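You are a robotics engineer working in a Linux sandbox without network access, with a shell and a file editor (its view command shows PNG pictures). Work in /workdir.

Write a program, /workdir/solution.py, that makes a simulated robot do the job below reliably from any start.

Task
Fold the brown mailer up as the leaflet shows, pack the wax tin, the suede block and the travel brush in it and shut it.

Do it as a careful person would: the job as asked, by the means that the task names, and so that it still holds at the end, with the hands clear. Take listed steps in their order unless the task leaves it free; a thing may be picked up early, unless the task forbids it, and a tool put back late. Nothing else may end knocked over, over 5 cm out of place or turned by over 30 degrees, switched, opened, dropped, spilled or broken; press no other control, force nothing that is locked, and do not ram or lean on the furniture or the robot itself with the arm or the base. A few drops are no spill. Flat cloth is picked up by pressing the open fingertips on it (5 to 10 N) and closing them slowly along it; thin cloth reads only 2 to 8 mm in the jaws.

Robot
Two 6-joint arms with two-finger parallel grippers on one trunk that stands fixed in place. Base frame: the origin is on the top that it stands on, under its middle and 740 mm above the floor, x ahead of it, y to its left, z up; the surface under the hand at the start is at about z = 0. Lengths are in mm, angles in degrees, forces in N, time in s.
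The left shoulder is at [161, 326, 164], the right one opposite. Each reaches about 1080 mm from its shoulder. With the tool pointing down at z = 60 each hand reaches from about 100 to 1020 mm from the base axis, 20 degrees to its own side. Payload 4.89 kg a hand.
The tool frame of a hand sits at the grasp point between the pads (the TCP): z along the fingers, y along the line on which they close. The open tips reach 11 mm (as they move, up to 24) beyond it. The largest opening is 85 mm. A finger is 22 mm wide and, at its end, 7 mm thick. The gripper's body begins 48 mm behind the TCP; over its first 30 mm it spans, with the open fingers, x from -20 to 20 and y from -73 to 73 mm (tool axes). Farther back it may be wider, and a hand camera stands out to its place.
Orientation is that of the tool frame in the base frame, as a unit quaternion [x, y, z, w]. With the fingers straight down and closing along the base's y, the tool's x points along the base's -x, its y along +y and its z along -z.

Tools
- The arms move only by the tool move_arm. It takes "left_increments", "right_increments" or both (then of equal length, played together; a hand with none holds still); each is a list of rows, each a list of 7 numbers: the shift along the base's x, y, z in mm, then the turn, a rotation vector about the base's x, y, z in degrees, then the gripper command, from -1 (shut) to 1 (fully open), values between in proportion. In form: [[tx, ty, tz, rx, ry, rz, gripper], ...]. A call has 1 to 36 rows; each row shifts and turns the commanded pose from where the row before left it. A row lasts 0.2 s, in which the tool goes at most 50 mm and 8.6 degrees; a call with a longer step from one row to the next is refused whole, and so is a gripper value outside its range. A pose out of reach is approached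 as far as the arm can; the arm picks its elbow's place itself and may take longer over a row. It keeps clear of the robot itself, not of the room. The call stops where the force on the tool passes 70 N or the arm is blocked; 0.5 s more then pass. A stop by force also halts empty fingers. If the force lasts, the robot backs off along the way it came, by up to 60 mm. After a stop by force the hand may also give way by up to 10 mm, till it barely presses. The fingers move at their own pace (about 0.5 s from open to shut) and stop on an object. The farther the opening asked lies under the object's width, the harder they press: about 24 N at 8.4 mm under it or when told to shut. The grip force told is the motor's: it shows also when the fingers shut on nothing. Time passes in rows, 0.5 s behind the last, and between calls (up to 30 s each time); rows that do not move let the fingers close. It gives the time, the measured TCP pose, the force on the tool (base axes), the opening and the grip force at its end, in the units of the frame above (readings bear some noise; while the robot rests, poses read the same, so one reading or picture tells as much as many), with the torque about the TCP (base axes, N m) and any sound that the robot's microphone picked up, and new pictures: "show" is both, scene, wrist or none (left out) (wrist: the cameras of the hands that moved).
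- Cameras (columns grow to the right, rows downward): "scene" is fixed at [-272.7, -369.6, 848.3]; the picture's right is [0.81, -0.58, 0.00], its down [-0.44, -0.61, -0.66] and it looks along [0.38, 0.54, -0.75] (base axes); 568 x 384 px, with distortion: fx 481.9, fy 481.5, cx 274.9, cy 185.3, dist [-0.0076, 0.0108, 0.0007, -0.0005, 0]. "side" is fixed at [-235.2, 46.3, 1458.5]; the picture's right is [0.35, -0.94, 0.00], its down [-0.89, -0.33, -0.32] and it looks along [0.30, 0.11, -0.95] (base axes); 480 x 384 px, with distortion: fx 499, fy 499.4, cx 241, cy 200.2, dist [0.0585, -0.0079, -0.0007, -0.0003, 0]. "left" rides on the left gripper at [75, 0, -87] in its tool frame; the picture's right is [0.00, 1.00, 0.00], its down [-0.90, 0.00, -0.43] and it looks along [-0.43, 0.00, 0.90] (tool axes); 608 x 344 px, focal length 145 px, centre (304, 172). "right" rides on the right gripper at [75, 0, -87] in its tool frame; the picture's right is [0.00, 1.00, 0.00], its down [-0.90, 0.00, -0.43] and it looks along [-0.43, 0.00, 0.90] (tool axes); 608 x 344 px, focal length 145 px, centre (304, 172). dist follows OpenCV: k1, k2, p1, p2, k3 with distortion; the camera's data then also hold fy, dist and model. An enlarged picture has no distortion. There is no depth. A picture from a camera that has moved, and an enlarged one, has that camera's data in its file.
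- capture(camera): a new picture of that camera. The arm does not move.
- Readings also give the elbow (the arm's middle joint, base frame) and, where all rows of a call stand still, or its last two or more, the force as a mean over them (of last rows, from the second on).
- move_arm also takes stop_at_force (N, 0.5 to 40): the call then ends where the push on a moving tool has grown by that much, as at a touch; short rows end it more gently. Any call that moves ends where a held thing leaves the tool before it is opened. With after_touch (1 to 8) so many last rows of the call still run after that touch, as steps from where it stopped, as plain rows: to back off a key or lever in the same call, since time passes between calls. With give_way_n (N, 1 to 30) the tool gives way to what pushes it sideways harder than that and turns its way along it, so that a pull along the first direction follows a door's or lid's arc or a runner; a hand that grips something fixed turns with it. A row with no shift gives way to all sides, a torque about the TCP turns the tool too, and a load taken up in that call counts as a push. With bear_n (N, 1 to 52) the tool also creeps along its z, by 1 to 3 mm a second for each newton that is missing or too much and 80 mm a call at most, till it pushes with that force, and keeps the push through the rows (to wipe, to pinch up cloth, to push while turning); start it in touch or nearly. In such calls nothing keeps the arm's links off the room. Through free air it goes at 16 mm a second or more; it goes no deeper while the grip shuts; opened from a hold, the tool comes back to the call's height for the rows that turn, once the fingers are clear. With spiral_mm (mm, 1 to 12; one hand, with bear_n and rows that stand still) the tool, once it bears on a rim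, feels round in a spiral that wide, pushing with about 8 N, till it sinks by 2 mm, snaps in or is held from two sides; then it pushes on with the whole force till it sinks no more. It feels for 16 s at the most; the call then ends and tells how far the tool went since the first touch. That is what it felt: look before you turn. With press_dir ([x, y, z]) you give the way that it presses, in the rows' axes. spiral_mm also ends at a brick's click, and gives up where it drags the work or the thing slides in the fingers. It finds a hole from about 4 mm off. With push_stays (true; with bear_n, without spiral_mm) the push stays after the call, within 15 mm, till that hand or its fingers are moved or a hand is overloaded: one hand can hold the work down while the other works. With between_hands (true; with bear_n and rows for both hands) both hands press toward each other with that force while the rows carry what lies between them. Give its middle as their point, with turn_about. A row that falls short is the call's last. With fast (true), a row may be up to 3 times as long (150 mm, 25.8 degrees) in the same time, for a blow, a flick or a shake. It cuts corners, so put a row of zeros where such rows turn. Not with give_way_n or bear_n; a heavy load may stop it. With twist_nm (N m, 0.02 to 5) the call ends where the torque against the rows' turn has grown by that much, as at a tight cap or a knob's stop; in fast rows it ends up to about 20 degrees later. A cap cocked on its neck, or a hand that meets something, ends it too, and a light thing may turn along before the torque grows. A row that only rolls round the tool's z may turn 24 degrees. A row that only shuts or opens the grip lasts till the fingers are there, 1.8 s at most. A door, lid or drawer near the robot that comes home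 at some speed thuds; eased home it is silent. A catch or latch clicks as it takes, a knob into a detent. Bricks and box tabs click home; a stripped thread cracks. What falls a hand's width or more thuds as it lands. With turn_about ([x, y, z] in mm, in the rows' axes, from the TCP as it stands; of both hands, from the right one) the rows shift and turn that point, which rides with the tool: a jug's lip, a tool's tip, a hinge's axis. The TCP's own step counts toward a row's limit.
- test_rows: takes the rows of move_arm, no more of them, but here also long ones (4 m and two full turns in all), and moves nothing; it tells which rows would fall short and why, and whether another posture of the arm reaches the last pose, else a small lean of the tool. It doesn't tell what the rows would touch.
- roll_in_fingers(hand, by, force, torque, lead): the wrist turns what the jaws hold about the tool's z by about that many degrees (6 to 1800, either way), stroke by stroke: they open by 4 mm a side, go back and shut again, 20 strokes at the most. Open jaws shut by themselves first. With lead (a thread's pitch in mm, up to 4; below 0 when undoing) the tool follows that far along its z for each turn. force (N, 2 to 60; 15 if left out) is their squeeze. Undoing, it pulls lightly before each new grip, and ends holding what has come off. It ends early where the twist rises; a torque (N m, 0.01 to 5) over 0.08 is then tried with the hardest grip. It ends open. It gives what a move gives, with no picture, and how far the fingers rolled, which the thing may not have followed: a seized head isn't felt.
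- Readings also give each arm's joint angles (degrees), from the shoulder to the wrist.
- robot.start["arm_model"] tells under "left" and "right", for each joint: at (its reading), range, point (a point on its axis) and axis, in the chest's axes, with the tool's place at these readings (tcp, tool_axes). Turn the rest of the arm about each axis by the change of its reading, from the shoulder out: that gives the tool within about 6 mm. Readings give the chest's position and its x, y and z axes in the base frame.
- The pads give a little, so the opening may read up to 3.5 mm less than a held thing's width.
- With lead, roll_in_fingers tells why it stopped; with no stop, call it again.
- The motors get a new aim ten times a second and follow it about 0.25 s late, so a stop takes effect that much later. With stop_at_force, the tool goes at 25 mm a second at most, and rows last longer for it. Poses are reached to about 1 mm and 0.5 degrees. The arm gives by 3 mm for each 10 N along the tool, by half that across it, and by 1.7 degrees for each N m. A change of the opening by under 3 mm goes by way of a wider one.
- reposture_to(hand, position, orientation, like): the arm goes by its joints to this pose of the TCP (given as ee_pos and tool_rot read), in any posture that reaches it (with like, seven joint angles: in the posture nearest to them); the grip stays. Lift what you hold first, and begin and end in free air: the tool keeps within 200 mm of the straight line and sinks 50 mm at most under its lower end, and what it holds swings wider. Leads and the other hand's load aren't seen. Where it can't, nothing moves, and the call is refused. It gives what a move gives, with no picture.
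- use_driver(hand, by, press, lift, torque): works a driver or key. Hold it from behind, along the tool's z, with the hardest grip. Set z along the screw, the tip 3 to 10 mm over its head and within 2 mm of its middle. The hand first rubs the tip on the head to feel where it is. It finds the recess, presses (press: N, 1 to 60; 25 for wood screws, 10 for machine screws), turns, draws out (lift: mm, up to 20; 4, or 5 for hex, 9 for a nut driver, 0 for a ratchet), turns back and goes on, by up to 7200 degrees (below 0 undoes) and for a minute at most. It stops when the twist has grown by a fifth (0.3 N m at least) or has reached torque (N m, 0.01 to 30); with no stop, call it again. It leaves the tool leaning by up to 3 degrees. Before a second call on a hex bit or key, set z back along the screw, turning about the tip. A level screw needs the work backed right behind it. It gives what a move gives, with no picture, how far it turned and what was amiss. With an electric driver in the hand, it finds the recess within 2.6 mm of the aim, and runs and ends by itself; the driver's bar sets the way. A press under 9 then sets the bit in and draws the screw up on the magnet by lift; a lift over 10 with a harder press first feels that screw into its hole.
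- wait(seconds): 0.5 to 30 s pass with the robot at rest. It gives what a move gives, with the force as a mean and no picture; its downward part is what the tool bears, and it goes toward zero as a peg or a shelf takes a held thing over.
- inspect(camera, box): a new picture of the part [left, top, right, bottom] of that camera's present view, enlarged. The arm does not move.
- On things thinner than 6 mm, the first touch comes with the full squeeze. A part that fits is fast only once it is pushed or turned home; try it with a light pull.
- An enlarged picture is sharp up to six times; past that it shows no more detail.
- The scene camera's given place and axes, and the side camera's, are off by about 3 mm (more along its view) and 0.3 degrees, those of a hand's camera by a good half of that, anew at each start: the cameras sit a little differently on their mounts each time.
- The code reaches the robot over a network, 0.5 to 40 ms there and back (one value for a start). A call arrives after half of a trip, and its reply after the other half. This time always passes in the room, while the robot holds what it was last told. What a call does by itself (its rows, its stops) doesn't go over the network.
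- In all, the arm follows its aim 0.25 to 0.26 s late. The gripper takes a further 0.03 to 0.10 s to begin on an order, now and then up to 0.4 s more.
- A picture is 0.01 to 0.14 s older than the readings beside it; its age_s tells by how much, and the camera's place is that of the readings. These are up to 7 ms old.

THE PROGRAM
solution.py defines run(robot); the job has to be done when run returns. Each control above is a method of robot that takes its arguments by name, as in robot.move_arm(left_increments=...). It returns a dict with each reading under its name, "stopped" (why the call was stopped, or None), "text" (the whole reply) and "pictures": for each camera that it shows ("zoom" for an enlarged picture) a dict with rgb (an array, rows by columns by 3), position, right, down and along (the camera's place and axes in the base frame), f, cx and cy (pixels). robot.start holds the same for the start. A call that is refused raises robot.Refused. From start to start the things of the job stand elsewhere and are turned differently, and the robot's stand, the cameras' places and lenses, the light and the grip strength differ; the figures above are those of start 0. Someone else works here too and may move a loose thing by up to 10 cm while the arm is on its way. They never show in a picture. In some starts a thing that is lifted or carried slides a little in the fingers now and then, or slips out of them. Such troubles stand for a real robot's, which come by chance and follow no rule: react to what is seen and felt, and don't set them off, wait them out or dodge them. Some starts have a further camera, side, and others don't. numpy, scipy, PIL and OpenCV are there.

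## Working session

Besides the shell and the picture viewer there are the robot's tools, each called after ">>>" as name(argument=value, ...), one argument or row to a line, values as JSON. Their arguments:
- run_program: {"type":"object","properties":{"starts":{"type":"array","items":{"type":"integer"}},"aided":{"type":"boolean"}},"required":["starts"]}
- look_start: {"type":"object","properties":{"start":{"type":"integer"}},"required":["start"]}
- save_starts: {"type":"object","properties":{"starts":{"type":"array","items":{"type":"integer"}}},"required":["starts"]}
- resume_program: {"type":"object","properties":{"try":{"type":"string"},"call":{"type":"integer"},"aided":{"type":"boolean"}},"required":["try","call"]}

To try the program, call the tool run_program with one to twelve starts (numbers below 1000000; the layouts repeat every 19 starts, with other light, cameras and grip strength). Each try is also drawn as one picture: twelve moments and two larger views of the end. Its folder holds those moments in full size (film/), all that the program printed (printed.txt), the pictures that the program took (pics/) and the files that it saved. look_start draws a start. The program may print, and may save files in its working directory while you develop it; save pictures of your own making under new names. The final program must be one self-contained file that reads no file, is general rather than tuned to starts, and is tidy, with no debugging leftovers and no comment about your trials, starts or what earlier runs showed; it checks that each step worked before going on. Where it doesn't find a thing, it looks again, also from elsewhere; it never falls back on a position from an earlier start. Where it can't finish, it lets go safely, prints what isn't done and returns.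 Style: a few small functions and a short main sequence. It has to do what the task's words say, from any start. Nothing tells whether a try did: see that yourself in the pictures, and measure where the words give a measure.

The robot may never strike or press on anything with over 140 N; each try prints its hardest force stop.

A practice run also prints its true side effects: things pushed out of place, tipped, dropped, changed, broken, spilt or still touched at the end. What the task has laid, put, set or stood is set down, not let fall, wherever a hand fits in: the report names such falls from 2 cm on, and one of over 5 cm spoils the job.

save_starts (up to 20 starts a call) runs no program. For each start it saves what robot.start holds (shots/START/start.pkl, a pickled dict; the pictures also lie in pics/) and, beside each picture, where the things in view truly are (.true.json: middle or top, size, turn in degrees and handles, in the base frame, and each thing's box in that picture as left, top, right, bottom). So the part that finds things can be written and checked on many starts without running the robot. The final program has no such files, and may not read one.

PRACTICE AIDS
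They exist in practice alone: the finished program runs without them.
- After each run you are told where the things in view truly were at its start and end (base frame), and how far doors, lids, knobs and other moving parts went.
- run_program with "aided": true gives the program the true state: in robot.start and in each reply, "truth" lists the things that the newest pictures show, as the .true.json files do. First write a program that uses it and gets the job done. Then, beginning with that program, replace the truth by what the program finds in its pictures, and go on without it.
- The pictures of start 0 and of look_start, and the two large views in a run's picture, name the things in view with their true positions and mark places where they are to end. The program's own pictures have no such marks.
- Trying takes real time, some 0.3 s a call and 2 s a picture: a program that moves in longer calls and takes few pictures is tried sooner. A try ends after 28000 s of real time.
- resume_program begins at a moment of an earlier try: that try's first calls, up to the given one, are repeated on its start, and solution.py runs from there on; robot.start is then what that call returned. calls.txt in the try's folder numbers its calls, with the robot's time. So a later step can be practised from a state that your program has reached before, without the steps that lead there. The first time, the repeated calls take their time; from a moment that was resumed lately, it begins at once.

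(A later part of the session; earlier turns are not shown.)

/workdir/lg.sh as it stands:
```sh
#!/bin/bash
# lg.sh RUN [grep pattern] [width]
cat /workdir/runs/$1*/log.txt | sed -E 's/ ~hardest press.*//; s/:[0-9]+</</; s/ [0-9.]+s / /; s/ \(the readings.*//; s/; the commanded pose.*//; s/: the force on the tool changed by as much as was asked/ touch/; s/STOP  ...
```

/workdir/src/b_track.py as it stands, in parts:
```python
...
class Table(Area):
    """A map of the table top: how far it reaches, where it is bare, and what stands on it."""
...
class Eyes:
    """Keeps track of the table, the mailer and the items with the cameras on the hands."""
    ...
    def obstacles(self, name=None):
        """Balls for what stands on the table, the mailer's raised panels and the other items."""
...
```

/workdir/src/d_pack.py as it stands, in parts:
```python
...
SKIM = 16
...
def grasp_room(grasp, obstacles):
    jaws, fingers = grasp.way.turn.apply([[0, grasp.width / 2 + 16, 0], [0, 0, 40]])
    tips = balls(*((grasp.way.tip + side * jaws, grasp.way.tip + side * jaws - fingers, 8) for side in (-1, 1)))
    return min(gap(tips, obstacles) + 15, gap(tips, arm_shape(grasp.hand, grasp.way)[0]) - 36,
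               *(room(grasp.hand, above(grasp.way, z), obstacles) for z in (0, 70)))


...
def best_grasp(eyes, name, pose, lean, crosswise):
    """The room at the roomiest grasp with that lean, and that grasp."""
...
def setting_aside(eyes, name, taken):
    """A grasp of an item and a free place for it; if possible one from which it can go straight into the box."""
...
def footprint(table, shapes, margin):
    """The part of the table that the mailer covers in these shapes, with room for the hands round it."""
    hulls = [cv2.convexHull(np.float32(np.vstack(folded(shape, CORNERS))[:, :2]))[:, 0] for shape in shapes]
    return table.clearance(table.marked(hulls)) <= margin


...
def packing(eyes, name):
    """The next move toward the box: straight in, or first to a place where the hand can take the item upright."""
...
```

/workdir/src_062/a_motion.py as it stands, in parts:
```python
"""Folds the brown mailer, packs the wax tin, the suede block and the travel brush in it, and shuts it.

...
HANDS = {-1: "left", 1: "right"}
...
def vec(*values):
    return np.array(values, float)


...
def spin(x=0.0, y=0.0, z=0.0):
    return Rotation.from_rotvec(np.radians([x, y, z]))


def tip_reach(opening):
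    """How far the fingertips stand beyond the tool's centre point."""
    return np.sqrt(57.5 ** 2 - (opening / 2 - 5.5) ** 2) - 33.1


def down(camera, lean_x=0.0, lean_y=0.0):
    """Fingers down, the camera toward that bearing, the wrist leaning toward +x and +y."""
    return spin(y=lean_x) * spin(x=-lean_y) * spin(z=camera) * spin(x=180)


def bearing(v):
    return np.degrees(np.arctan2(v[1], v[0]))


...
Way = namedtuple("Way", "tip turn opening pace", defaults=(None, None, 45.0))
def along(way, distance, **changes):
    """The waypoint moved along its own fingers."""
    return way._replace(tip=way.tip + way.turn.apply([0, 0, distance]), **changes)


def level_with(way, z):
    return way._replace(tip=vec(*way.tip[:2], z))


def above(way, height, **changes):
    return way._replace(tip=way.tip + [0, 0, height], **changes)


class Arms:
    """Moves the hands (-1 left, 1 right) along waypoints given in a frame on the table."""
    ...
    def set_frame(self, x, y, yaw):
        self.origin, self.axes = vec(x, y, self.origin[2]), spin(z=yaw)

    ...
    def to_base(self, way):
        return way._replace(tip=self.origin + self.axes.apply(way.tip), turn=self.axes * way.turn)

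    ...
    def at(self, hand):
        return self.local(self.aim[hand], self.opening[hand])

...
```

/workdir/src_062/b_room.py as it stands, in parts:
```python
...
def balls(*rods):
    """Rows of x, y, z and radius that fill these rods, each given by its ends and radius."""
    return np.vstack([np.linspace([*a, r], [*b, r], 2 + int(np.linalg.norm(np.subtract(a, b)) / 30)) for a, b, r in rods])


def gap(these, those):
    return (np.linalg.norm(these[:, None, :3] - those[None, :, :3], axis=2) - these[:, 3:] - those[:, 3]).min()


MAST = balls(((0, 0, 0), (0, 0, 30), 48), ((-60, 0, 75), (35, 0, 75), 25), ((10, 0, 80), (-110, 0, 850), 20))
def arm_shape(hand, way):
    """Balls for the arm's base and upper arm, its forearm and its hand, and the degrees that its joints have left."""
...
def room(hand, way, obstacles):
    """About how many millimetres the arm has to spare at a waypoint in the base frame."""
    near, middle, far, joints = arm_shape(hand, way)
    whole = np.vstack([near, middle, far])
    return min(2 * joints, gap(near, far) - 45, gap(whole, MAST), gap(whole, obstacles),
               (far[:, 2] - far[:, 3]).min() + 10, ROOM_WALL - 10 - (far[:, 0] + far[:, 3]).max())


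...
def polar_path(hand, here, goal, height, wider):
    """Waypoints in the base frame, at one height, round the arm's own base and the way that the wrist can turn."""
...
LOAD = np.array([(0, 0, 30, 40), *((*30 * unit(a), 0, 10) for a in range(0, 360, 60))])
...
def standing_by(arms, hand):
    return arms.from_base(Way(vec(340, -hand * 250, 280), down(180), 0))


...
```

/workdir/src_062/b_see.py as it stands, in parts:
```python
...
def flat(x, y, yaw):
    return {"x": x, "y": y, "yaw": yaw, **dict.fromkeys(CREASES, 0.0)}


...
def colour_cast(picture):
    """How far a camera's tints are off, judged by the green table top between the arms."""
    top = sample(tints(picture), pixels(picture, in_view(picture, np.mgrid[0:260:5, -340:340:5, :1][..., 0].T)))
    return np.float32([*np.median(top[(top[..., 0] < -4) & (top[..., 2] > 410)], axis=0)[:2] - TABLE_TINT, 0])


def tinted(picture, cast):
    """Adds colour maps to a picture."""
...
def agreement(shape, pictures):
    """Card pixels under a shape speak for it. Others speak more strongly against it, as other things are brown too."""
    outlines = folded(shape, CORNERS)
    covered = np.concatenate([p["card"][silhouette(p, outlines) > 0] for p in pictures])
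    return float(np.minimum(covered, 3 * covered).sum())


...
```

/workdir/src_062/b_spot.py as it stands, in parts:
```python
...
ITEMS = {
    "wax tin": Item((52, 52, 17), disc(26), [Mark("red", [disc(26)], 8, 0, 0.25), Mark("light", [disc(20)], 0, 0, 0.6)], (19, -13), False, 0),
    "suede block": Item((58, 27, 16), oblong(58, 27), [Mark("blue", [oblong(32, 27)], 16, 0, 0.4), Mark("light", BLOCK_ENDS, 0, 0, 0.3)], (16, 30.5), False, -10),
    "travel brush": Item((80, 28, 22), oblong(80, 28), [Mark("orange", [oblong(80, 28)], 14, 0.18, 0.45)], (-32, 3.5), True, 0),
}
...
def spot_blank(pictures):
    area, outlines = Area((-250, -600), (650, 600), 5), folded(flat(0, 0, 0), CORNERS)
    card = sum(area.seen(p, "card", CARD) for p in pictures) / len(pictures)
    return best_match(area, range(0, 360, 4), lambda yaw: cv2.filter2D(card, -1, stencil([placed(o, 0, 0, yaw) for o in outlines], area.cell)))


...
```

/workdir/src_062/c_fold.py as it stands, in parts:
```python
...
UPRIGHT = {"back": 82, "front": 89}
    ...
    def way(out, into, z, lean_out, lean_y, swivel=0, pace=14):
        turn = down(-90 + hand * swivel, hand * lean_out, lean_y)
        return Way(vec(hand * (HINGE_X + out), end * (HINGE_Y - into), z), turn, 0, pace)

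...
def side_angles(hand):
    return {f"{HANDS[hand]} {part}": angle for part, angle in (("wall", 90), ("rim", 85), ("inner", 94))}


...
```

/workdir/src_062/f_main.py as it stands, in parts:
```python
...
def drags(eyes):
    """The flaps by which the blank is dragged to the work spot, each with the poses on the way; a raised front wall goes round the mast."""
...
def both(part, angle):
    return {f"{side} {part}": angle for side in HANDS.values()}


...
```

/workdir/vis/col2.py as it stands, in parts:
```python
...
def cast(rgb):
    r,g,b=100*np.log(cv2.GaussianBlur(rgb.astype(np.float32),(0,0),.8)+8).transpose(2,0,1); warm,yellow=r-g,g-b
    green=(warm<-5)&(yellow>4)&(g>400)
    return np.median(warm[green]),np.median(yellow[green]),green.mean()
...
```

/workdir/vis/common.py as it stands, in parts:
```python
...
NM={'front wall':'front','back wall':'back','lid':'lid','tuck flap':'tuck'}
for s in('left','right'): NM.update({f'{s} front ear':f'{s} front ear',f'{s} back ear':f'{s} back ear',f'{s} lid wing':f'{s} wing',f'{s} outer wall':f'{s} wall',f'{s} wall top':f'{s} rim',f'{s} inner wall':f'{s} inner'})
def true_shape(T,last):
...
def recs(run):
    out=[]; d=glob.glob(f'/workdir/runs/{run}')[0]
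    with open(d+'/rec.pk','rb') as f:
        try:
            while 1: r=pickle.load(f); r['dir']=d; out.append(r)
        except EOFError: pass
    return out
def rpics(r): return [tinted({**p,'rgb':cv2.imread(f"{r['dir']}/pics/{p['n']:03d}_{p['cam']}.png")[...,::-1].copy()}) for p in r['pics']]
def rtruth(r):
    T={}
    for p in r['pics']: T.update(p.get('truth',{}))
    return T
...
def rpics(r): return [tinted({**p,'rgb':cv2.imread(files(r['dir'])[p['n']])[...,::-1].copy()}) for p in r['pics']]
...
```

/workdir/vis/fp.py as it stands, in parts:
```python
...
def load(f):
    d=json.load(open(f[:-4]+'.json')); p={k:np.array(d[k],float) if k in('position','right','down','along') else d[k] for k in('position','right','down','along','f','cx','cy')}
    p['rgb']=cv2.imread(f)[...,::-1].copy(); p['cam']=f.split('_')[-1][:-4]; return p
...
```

View /workdir/v.png

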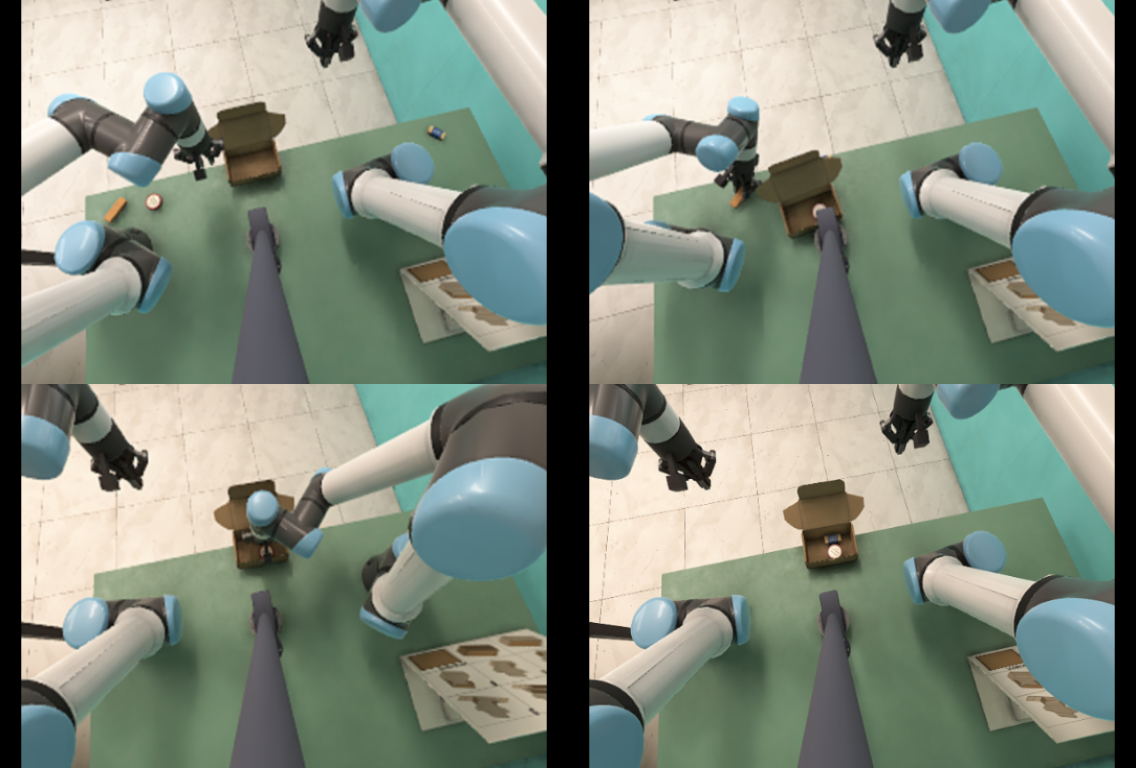

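```bash
cd /workdir && cat vis/dry.py | head -70; sed -n '140,220p' src/b_see.py; ls exp; grep -h "out of reach," runs/064_start623/log.txt | head -2 | cut -c1-260; ./lg.sh 064_start623 '.' 165 | awk '$1>=226 && $1<=232'
```

```text
# kinematic dry run with perfect sight: clearances along every row
from common import *
import common,inspect,collections
NO=balls(((2000,0,0),(2000,0,10),1))
TUNED='fold_front_wall hold_floor sweep_ear right_walls lift_side roll_side catch_edge grip_side fold_wing swing_lid back_up crease_tuck tuck_in shut_lid square_up'.split()
class Fake:
    Refused=KeyError
    def __init__(s,k):
        s.L=LAY[str(k)]; st=pickle.load(open(f'/workdir/shots/{k}/start.pkl','rb')); s.start=st; s.P={h:[np.array(st[n+'_ee_pos']),Rotation.from_quat(st[n+'_tool_rot']),85.] for h,n in HANDS.items()}
        s.worst={}; s.why={}; s.t=0; s.held={-1:0,1:0}; s.leaf=NO; s.calls=0; s.zs=[]
        if s.L['leaf'] or s.L['box'][2]<0:
            l=s.L['leaf'] or {2:(455,335,-79),13:(465,385,-86),17:(470,350,-90)}[k]; s.l=l
            s.leaf=np.array([(*placed(np.array([[u,-96+z*.45]]),*l)[0],z,4) for u in range(-210,211,30) for z in range(5,266,26)])
        else: s.l=None
    def move_arm(s,**kw):
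        fs=[f.function for f in inspect.stack(0)]; fn=next(f for f in fs[1:] if f not in('move','go','press','bear','rise','push_till_click','stand_by','<dictcomp>'))+('.sb' if 'stand_by' in fs else ''); s.calls+=1
        n=len(next(v for k,v in kw.items() if 'incr' in k)); assert n<=36
        for i in range(n):
            for h,nm in HANDS.items():
                if nm+'_increments' in kw:
                    r=np.array(kw[nm+'_increments'][i]); assert np.linalg.norm(r[:3])<=50 and np.linalg.norm(r[3:6])<=8.6; p=s.P[h]; s.P[h]=[p[0]+r[:3],spin(*r[3:6])*p[1],(r[6]+1)*42.5]
            s.t+=.2
            if fn=='set_down' and max(s.P[h][2] for h,nm in HANDS.items() if nm+'_increments' in kw)<1: h=1 if 'right_increments' in kw else -1; s.zs.append(s.P[h][0][2]-24)
            if not CHECK or fn.split('.')[0] in CHECK:
                W={h:Way(p[0]+p[1].apply([0,0,tip_reach(p[2])]),p[1]) for h,p in s.P.items()}; S={h:arm_shape(h,w) for h,w in W.items()}; B={h:np.vstack(S[h][:3]) for h in S}
                v={'arms':gap(B[1],B[-1])}
                for h,nm in HANDS.items():
                    if nm+'_increments' in kw: v.update({nm[0]+'joint':2*S[h][3],nm[0]+'self':gap(S[h][0],S[h][2])-45,nm[0]+'mast':gap(B[h],MAST),nm[0]+'leaf':gap(S[h][2],s.leaf)})
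                for k,x in v.items():
                    if x<s.worst.get((fn,k),99) and not(k=='arms' and fn in TUNED): s.worst[fn,k]=x; s.why[fn,k]=f"({'+'.join(a[0] for a in kw if 'incr' in a)} c{s.calls} {i}/{n} L{W[-1].tip.round().astype(int)} R{W[1].tip.round().astype(int)})" if k=='arms' else ''
        s.t+=.5; r={'stopped':None,'text':'click','time':s.t}
        for h,nm in HANDS.items():
            p=s.P[h]; tipz=(p[0]+p[1].apply([0,0,tip_reach(p[2])]))[2]
            o=26. if fn in('pick','set_down','lower') and p[2]<1 else 2. if fn in('grab_flap','drag','grab_flap.sb','close_on','fold_back_wall','turn_blank','lead') and p[2]<1 else p[2]
            r.update({nm+'_finger_force':20*(o>p[2]),nm+'_ee_pos':p[0],nm+'_tool_rot':p[1].as_quat(),nm+'_opening':o,nm+'_ft_force':[0,0,max(0,3*(3-tipz))]})
        return r
CHECK=None if len(sys.argv)<3 else sys.argv[2].split(',')
class Perfect(Eyes):
    recognised=True
    def __init__(s,arms): s.arms=arms; s.items={}; s.shunned=[]
    def picture(s,h): return None
    def survey(s):
        R=s.arms.robot; s.overview(VIEWS[0]); s.shape=flat(*R.L['box']); s.follow(); s.items={n:vec(*R.L[k]) for n,k in zip(ITEMS,('tin','block','brush'))}; s.items['wax tin'][2]=0
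        k=R.k; edge={11:320,14:320,15:320,16:275}.get(k,675); T=s.table=Table.__new__(Table); Area.__init__(T,(-200,-800),(760,800),5); T.edge=edge
        T.top=(T.xy[...,0]<edge)&(T.xy[...,1]<{8:550,11:600,16:555}.get(k,690))&(T.xy[...,1]>-700); T.tall=T.marked([placed(oblong(420,193),*R.l)] if R.l else [])>0; T.bare=T.top&~T.tall&(T.distance(pan_axis(1))>70)&(T.distance(pan_axis(-1))>70)
        rim=T.xy[T.tall&(T.clearance(~T.tall)<40)][::60]; s.arms.standing=T.standing=[(x+LEAFLET_SLOPE*z,y, z, 15) for x,y in rim for z in (20, 75, 130, 185, 240)]
    def follow(s,angles=(),pictures=None):
        if inspect.stack(0)[1].function=='lift_flap':
            s.flip=not getattr(s,'flip',False)
            if s.flip and s.shape[next(iter(angles))]<12: return s.shape
            s.flip=False
        s.shape.update(angles); s.arms.set_frame(*s.pose()); return s.shape
    def close_look(s,name,p,near,reach=0,base=0):
        if base>0: return None
        if inspect.stack(0)[2].function=='pick': s.g=inspect.stack(0)[2].frame.f_locals['grasp']; return s.items[name]
        yaw=s.items[name][2]+bearing(s.arms.measured(s.g.hand)[1].apply([0,1,0]))-bearing(s.g.way.turn.apply([0,1,0]))
        s.out.append(f"{name.split()[1]}{s.g.lean}/{grasp_room(s.g,s.obstacles(name)):.0f}"+('' if np.linalg.norm(near[:2]-s.pose()[:2])<60 else f">{near[0]:.0f},{near[1]:.0f}")); return vec(*near[:2],0 if name=='wax tin' else yaw)
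def one(k):
    R=Fake(k); R.k=k; Perfect.out=[]; common.Eyes=Perfect; t=time.time(); common.print=lambda *a:Perfect.out.append('' if 'folded' in a[0] else str(a)); run(R)
    return f"{k} z{np.histogram(R.zs,[0,35,60,90,100,140,400])[0]} t{R.t:.0f} c{time.time()-t:.0f} "+' '.join(Perfect.out)+' ! '+' '.join(f'{f}:{w}={v:.0f}{R.why[f,w]}' for (f,w),v in R.worst.items() if v<0)
if __name__=='__main__':
    from multiprocessing import Pool
    for o in Pool(2).imap(one,range(19) if sys.argv[1]=='all' else map(int,sys.argv[1].split(','))): print(o)
    return float(np.minimum(covered, 3 * covered).sum())


def edge_errors(picture, shape, points, reach):
    """How many mm the card's outline lies off the model's, at the points where that shows; and how each change moves them."""
    seen, mask = in_view(picture, points), silhouette(picture, folded(shape, CORNERS))
    place, scale = pixels(picture, seen[:, ::2]), seen[0, ::2, 2] / picture["f"]
    normal = (pixels(picture, seen[0, 1::2]) - place[0]) @ [[0, 1], [-1, 0]]
    normal /= np.linalg.norm(normal, axis=1, keepdims=True) + 1e-9
    inside = sample(mask, place[0, :, None] + normal[:, None] * vec(-2.5, 2.5)[:, None]).astype(int) @ (1, -1)
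    normal *= inside[:, None]
    steps = np.arange(-reach - 4, reach + 5)
    profile = sample(picture["card"], place[0, :, None] + normal[:, None] * steps[:, None])
    smooth = cv2.blur(profile, (3, 1))
    clear = np.minimum(smooth[:, 1:-7], -smooth[:, 7:-1])
    best = np.argmax(clear - 0.3 * (steps[4:-4] / reach) ** 2, axis=1)
    window = np.take_along_axis(profile, best[:, None] + np.arange(9), axis=1)
    offset = best - reach - 4.5 + ramp(window, -0.3, 0.3).sum(axis=1)
    good = (clear.max(axis=1) > 0.4) & (seen[0, ::2, 2] > 25)
    moves = np.einsum("pni,ni->np", place[1:] - place[0], normal)
    return (offset * scale - CARD / 2)[good], (moves * scale[:, None])[good]


def fitted(guess, doubts, pictures):
    """The shape near the guess whose outline best meets the pictures; doubts tells what may be off, and how far."""
    shape, spread = dict(guess), vec(*doubts.values())
    for reach, near in ((30, 12), (20, 8), (14, 5), (10, 3), (8, 2), (6, 1.5), (6, 1.5)):
        points = np.array([np.vstack(folded(s, EDGES)) for s in (shape, *({**shape, k: shape[k] + 0.1} for k in doubts))])
        errors, moves = map(np.concatenate, zip(*(edge_errors(p, shape, points, reach) for p in pictures)))
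        moves, strayed, step = 10 * moves, vec(*(shape[k] - guess[k] for k in doubts)), np.zeros(len(doubts))
        for _ in range(4):
            weighted = moves.T / (1 + ((errors - moves @ step) / near) ** 2) ** 2 / (2 * near) ** 2
            step = np.linalg.solve(weighted @ moves + np.diag(spread ** -2), weighted @ errors - strayed / spread ** 2)
        shape.update({k: shape[k] + change for k, change in zip(doubts, step)})
    return shape, errors


def bent_onto(shape, before, angles, pictures):
    """Bends creases that were to get these angles till the shape covers the card best; the angles have the benefit of the doubt."""
    def score(shape):
        sunk = -np.vstack(folded(shape, CORNERS))[:, 2].min()
        overbent = sum(max(0, shape[k] - max(0, before[k], angles[k]) - 8) for k in angles)
        return agreement(shape, pictures) - 3 * sum(abs(shape[k] - angles[k]) for k in angles) - 100 * (max(0, sunk - 5) + overbent)

    def bent(shape, crease, by, undone):
        return {**shape, crease: shape[crease] + by, **{k: shape[k] - by * undone for k in angles if PANELS[k][0] == crease}}

    starts = [{k: before[k] + part * (angles[k] - before[k]) for k in angles} for part in np.linspace(1, 0, 5)]
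    shape = max(({**shape, **start} for start in (*starts, dict.fromkeys(angles, 0))), key=score)
    for k, angle in angles.items():
        shape = max(({**shape, k: value} for value in {shape[k], *np.linspace(before[k], angle, 5), 0, angle / 3, -angle / 2}), key=score)
    for step in (16, 8, 8, 4):
        for k in angles:
            carries = any(PANELS[other][0] == k for other in angles)
            shape = max([shape, *(bent(shape, k, by, undone) for by in (-step, step) for undone in {0, carries})], key=score)
    return shape


def shifted_onto(shape, pictures):
    """Slides and turns a shape till it covers the card in the pictures best."""
    for step in (40, 40, 25, 25, 15, 15, 8, 8, 4):
        for key, size in (("x", step), ("y", step), ("yaw", step / 4)):
            shape = max(({**shape, key: shape[key] + way * size} for way in (0, -1, 1)), key=lambda s: agreement(s, pictures))
    return shape
chain.py
dbg.py
e1.py
e2.py
e3.py
e4.py
e5.py
e6.py
e7.py
e8.py
e9.py
f1.py
f2.py
f3.py
f4.py
front.py
g1.py
g2.py
g3.py
g4.py
g5.py
h1.py
h2.py
h3.py
inject.py
lib.py
offset.py
oracle.py
s1.py
232   c143 stand_by:318<grab_raised_tuck L[-316 -113 128] e[-50.7 -220. -151.6] o59.2 ~left hand out of reach, approached as far as the arm can: row 2 (row 2: the arm would meet the robot's body; short by 36.0 mm and 0.0 degrees)
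234   c148 stand_by:318<slide_blank L[-317 -112 130] e[-51.5 -219.4 -150.3] o59.6 ~left hand out of reach, approached as far as the arm can: row 1 (row 1: the arm would meet the robot's body; short by 38.0 mm and 0.0 degrees)
227   c137 set_down<transfer L[-317 -112 25] e[0.4 1.2 3.2] o50.8
227   c138 lower<set_down L[-316 -112 23] e[1.5 1.1 3.2] o50.8
229   c139 lower<set_down L[-315 -112 10] e[2.4 0.9 10.9] o50.8 STOP row 5 (left hand) touch
231   c140 set_down<transfer L[-316 -111 86] o59.2
231 SEE set_down<transfer p141 [233 -16 -90] 156/222 err[-0.7 -2.8  0.1]
231 LOOK relocate<set_down p141 wax tin [120.3 299.7   0. ] sc[1.22, 1.17] err[ 2.3 -1.3  0. ] z9
232   c143 stand_by<grab_raised_tuck L[-316 -113 128] e[-50.7 -220. -151.6] o59.2 ~left hand out of reach, approached as far as the arm can: row 2 (row 2: the arm wo
232 FAILED stand_by<grab_raised_tuck out of reach
```

```bash
cd /workdir/vis && cat > rp.py <<'E'
from common import *
from fp import load
def world(run,shape,items,poses=None):
    fs=[f for f in sorted(glob.glob(f'/workdir/runs/{run}/pics/*.png')) if '/000_' not in f]
    ps=[load(f) for f in fs[:4]]; cast={p['cam']:colour_cast(p) for p in ps[:2]}; ps=[tinted(p,cast[p['cam']]) for p in ps]
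    T=Table(ps,flat(*spot_blank(ps)[1])); a=Arms.__new__(Arms); a.origin,a.axes,a.standing=vec(0,0,0),spin(),T.standing; a.opening={-1:0,1:0}; a.aim={}
    for h in HANDS: put(a,h,standing_by(a,h))
    e=Eyes.__new__(Eyes); e.arms,e.items,e.shunned,e.shape,e.table=a,{n:vec(*p) for n,p in zip(ITEMS,items)},[],shape,T
    return a,e
def put(a,h,w): a.aim[h]=(w.tip-w.turn.apply([0,0,tip_reach(w.opening or 0)]),w.turn); a.opening[h]=w.opening or 0
def tray(x,y,yaw): return {**flat(x,y,yaw),**UPRIGHT,'lid':-36,'tuck':40,**side_angles(1),**side_angles(-1),**both('front ear',90),**both('back ear',90)}
def parts(h,w):
    near,mid,far,j=arm_shape(h,w); jaws,f=w.turn.apply([[0,(w.opening or 0)/2+8,0],[0,0,60]]); tips=balls(*((w.tip+s*jaws,w.tip+s*jaws-f,8) for s in(-1,1)))
    return f'z{w.tip[2]:.0f}: j{2*j:.0f} self{gap(near,far)-45:.0f} tips{gap(near,tips):.0f} mid{gap(mid,tips):.0f} mast{gap(np.vstack([far,tips]),MAST):.0f}'
def desc(w): return f"tip{w.tip} cam{bearing(w.turn.apply([1,0,0])):.0f} wrist{bearing(-w.turn.apply([0,0,1])):.0f} lean{np.degrees(np.arccos(-w.turn.apply([0,0,1])[2].clip(-1,1))):.0f}"
if __name__=='__main__':
    a,e=world('064_start623',{**flat(234,-16,-90),'front':49,'back':9,'lid':-5,'tuck':46},[(243,319,0),(264,-401,39),(240,440,0)])
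    g,w=setting_aside(e,'wax tin',footprint(e.table,[flat(*p) for _,ps in drags(e) for p in ps],35)); print('623',e.table.edge,desc(w),grasp_room(g._replace(way=w),e.obstacles('wax tin')))
    for z in (10,86,128,190,280): print(parts(-1,level_with(w,z)._replace(opening=59)))
    a,e=world('064_start624',tray(232,-31,-92),[(218,-45,0),(265,-47,89),(82,291.5,171.5)])
    g,w=packing(e,'travel brush'); print('624',e.table.edge,desc(g.way),grasp_room(g,e.obstacles('travel brush')),desc(w))
    for z in (10,70,128,190,280): print(parts(-1,level_with(g.way,z)._replace(opening=85)))
    for lean in (0,-20,20,-32,32,-42,42,-50,50): s,g=best_grasp(e,'travel brush',e.items['travel brush'],lean,[True]); print(lean,round(s),desc(g.way))
    a,e=world('064_start605',tray(233,-22,-89),[(220,-41,0),(200.4,-680.6,45.5),(199,443,138)])
    g,w=packing(e,'suede block'); print('605',desc(g.way),desc(w)); put(a,1,above(g.way,SKIM))
    obs=np.vstack([*arm_shape(-1,a.at(-1))[:3],*a.standing,*e.obstacles('suede block')])
    for higher in (0,50,110,180):
        for wider in (0,-100,-150):
            P=polar_path(1,a.at(1),w,90+higher,wider); print(higher,wider,np.array([min(gap(LOAD+(*p.tip,0),obs),room(1,p,obs),99) for p in P]).round().astype(int))
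E
python3 rp.py
```

```text
623 320 tip[119.3 300.7   5.7] cam-45 wrist-45 lean32 4.461089793902403
z10: j25 self24 tips57 mid186 mast193
z86: j25 self4 tips49 mid186 mast212
z128: j25 self10 tips29 mid186 mast219
z190: j25 self40 tips27 mid186 mast224
z280: j25 self101 tips80 mid184 mast231
624 275 tip[ 82.1 291.5  10. ] cam-24 wrist-24 lean50 -3.3804449337318374 tip[200.1 160.   10. ] cam-0 wrist0 lean50
z10: j-3 self23 tips23 mid189 mast182
z70: j-3 self4 tips23 mid189 mast192
z128: j-3 self4 tips-1 mid189 mast209
z190: j-3 self27 tips-5 mid188 mast214
z280: j-3 self79 tips49 mid175 mast222
0 -136 tip[ 82.  291.5  10.2] cam172 wrist-98 lean0
-20 -73 tip[ 82.1 291.5   5.4] cam-8 wrist-8 lean20
20 -106 tip[ 81.9 291.5   5.4] cam-8 wrist172 lean20
-32 -51 tip[ 82.1 291.5   7.5] cam-8 wrist-8 lean32
32 -96 tip[ 82.1 291.5   7.5] cam172 wrist-8 lean32
-42 -34 tip[ 82.1 291.5   9. ] cam-8 wrist-8 lean42
42 -71 tip[ 82.1 291.5   9. ] cam172 wrist-8 lean42
-50 -22 tip[ 82.1 291.5  10. ] cam-8 wrist-8 lean50
50 -50 tip[ 82.1 291.5  10. ] cam172 wrist-8 lean50
605 tip[ 200.1 -680.3    0.7] cam-44 wrist-44 lean10 tip[264.3 -37.5   2.2] cam-179 wrist-179 lean10
0 0 [ 74  84  93  99  99  99  99  99  99  99  99  99  99  99  72  36  -1 -32 -30  -6  16]
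0 -100 [ 74  83  87  74  63  53  45  40  37  38  43  51  63  70  75  48  10 -23  -8  -2  16]
0 -150 [ 74  83  64  43  24   7  -6 -16 -22 -23 -19  -9   6  26  51  62  29  -8  -5   1  16]
50 0 [74 84 93 99 99 99 99 99 99 99 99 99 99 99 79 44 18 -2 -9 17 50]
50 -100 [74 83 93 86 75 65 58 53 51 51 55 62 73 87 94 60 26 11  8 25 50]
50 -150 [74 83 75 56 39 24 12  3 -3 -4  0  8 20 38 61 76 41 19 14 26 50]
110 0 [74 84 93 99 99 99 99 99 99 99 99 99 99 99 99 87 53 27  9 22 55]
110 -100 [74 83 93 99 99 95 74 58 52 59 80 91 99 99 99 97 78 52 33 31 55]
110 -150 [74 83 93 87 72 55 36 16 -2 -1 26 46 55 69 88 99 85 68 46 36 55]
180 0 [74 84 93 99 99 99 99 99 99 99 99 99 99 99 99 99 98 79 72 77 94]
180 -100 [74 83 93 99 99 95 75 59 53 60 80 99 99 99 99 99 99 96 81 81 94]
180 -150 [74 83 93 99 82 62 44 26  8  7 29 67 99 99 99 99 99 99 89 83 94]
```

```bash
cd /workdir/vis && cat > rp2.py <<'E'
from rp import *
def tg(h,w): 
    near,_,far,j=arm_shape(h,w); return f"{w.tip} tip{gap(near,vec(*w.tip,0)[None]):.0f} tcp{gap(near,vec(*along(w,-22).tip,0)[None]):.0f} self{gap(near,far)-45:.0f} mast{gap(far,MAST):.0f}"
a,e=world('064_start623',{**flat(234,-16,-90),'front':49,'back':9,'lid':-5,'tuck':46},[(243,319,0),(264,-401,39),(240,440,0)])
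g,w=setting_aside(e,'wax tin',footprint(e.table,[flat(*p) for _,ps in drags(e) for p in ps],35)); print(tg(-1,level_with(w,129)))
a,e=world('064_start624',tray(232,-31,-92),[(218,-45,0),(265,-47,89),(82,291.5,171.5)]); g,w=packing(e,'travel brush'); a.set_frame(232,-31,-92)
for p in ((-297,-126,190),(-300,-135,176),(-318,-166,232),(-316,-166,221),(-279,-92,191),(-279,-98,171)): print(tg(-1,g.way._replace(tip=a.to_base(Way(vec(*p),spin())).tip)))
a.set_frame(131,2,-98)
for p in ((59,-108,95),(59,-109,154)): print(tg(1,a.to_base(Way(vec(*p),down(-90)))))
# look_over of 614
for r in recs('064_start614'):
    if r['kind']=='follow' and r['t']>190:
        ps=rpics(r); cast={}
        ps=[tinted(p,cast.setdefault(p['cam'],colour_cast(p))) for p in ps]; ts=true_shape(rtruth(r),r['seen'])
        print(r['t'],r['who'],len(ps),{k:round(r['before'][k]) for k in('x','y','yaw','back','lid','tuck')},{k:round(r['seen'][k]) for k in('x','y','yaw','back','lid','tuck')},round(agreement(r['seen'],ps)),round(agreement(ts,ps)))
E
sed -i 's/def rpics(r): return \[tinted({\*\*p,\(.*\)}) for p/def rpics(r): return [({**p,\1}) for p/' common.py; python3 rp2.py; cd ..; for d in runs/06[34]*; do ./lg.sh ${d#runs/} 'SEE (drag|lead_over)' | tail -2 | sed -E 's/.*(err\[[^]]*\]).*/\1/' | tr '\n' ' '; echo; done | head -14
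```

```text
[119.3 300.7 129. ] tip49 tcp56 self11 mast219
[116.4 270.2 190. ] tip49 tcp69 self66 mast218
[107.6 273.5 176. ] tip37 tcp56 self52 mast213
[ 77.2 292.6 232. ] tip30 tcp51 self51 mast216
[ 77.1 290.6 221. ] tip23 tcp44 self45 mast213
[149.8 251.  191. ] tip88 tcp107 self104 mast228
[143.8 251.3 171. ] tip80 tcp98 self93 mast222
[ 15.8 -41.4  95. ] tip304 tcp300 self139 mast-12
[ 14.8 -41.3 154. ] tip297 tcp298 self166 mast-8
197.0 look_over:713<fold 2 {'x': 249, 'y': 1, 'yaw': -95, 'back': 0, 'lid': 0, 'tuck': 58} {'x': 249, 'y': 1, 'yaw': -95, 'back': 0, 'lid': 0, 'tuck': 58} -35272 50531
197.0 seek_blank:670<look_over 2 {'x': 150, 'y': 0, 'yaw': 268, 'back': 0, 'lid': 0, 'tuck': 58} {'x': 150, 'y': 0, 'yaw': 268, 'back': 0, 'lid': 0, 'tuck': 58} 11916 50531
203.7 look_over:713<fold 4 {'x': 150, 'y': 0, 'yaw': 268, 'back': 0, 'lid': 0, 'tuck': 58} {'x': 131, 'y': 2, 'yaw': 262, 'back': 79, 'lid': -45, 'tuck': 42} 25980 29148
err[-1.8 -0.3  0. ] err[-1.3  0.4 -0.1] 
err[ 0.3 -0.3  0.1] err[0.3 0.6 0.5] 
err[ 0.9  0.1 -0.2] err[ 0.2  0.4 -0.1] 
err[ 0.6 -1.1 -0.1] err[-0.1 -0.9  0.2] 
err[ 1.4 -0.3  0.1] err[ 1.6 -0.7 -0. ] 
err[ 1.1 -1.3  0.2] err[0.9 0.2 0.2] 

err[1.8 0.9 0.1] err[-0.1 -0.1  0.1] 
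err[ 0.4 -0.1 -0.2] err[ 0.  -0.4 -0.2] 
err[-1.1 -1.2 -0.2] err[-1.2 -1.3 -0.2] 
err[-0.7 -1.6  0.2] err[-0.4 -0.8 -0.6] 
err[-0.2 -0.  -0.2] err[0.4 0.  0.2] 
err[ 1.  -0.9  0.3] err[ 0.9 -1.4  0.2] 
err[-1.7  0.4  0.2] err[-1.7 -0.5  0.2] 
```

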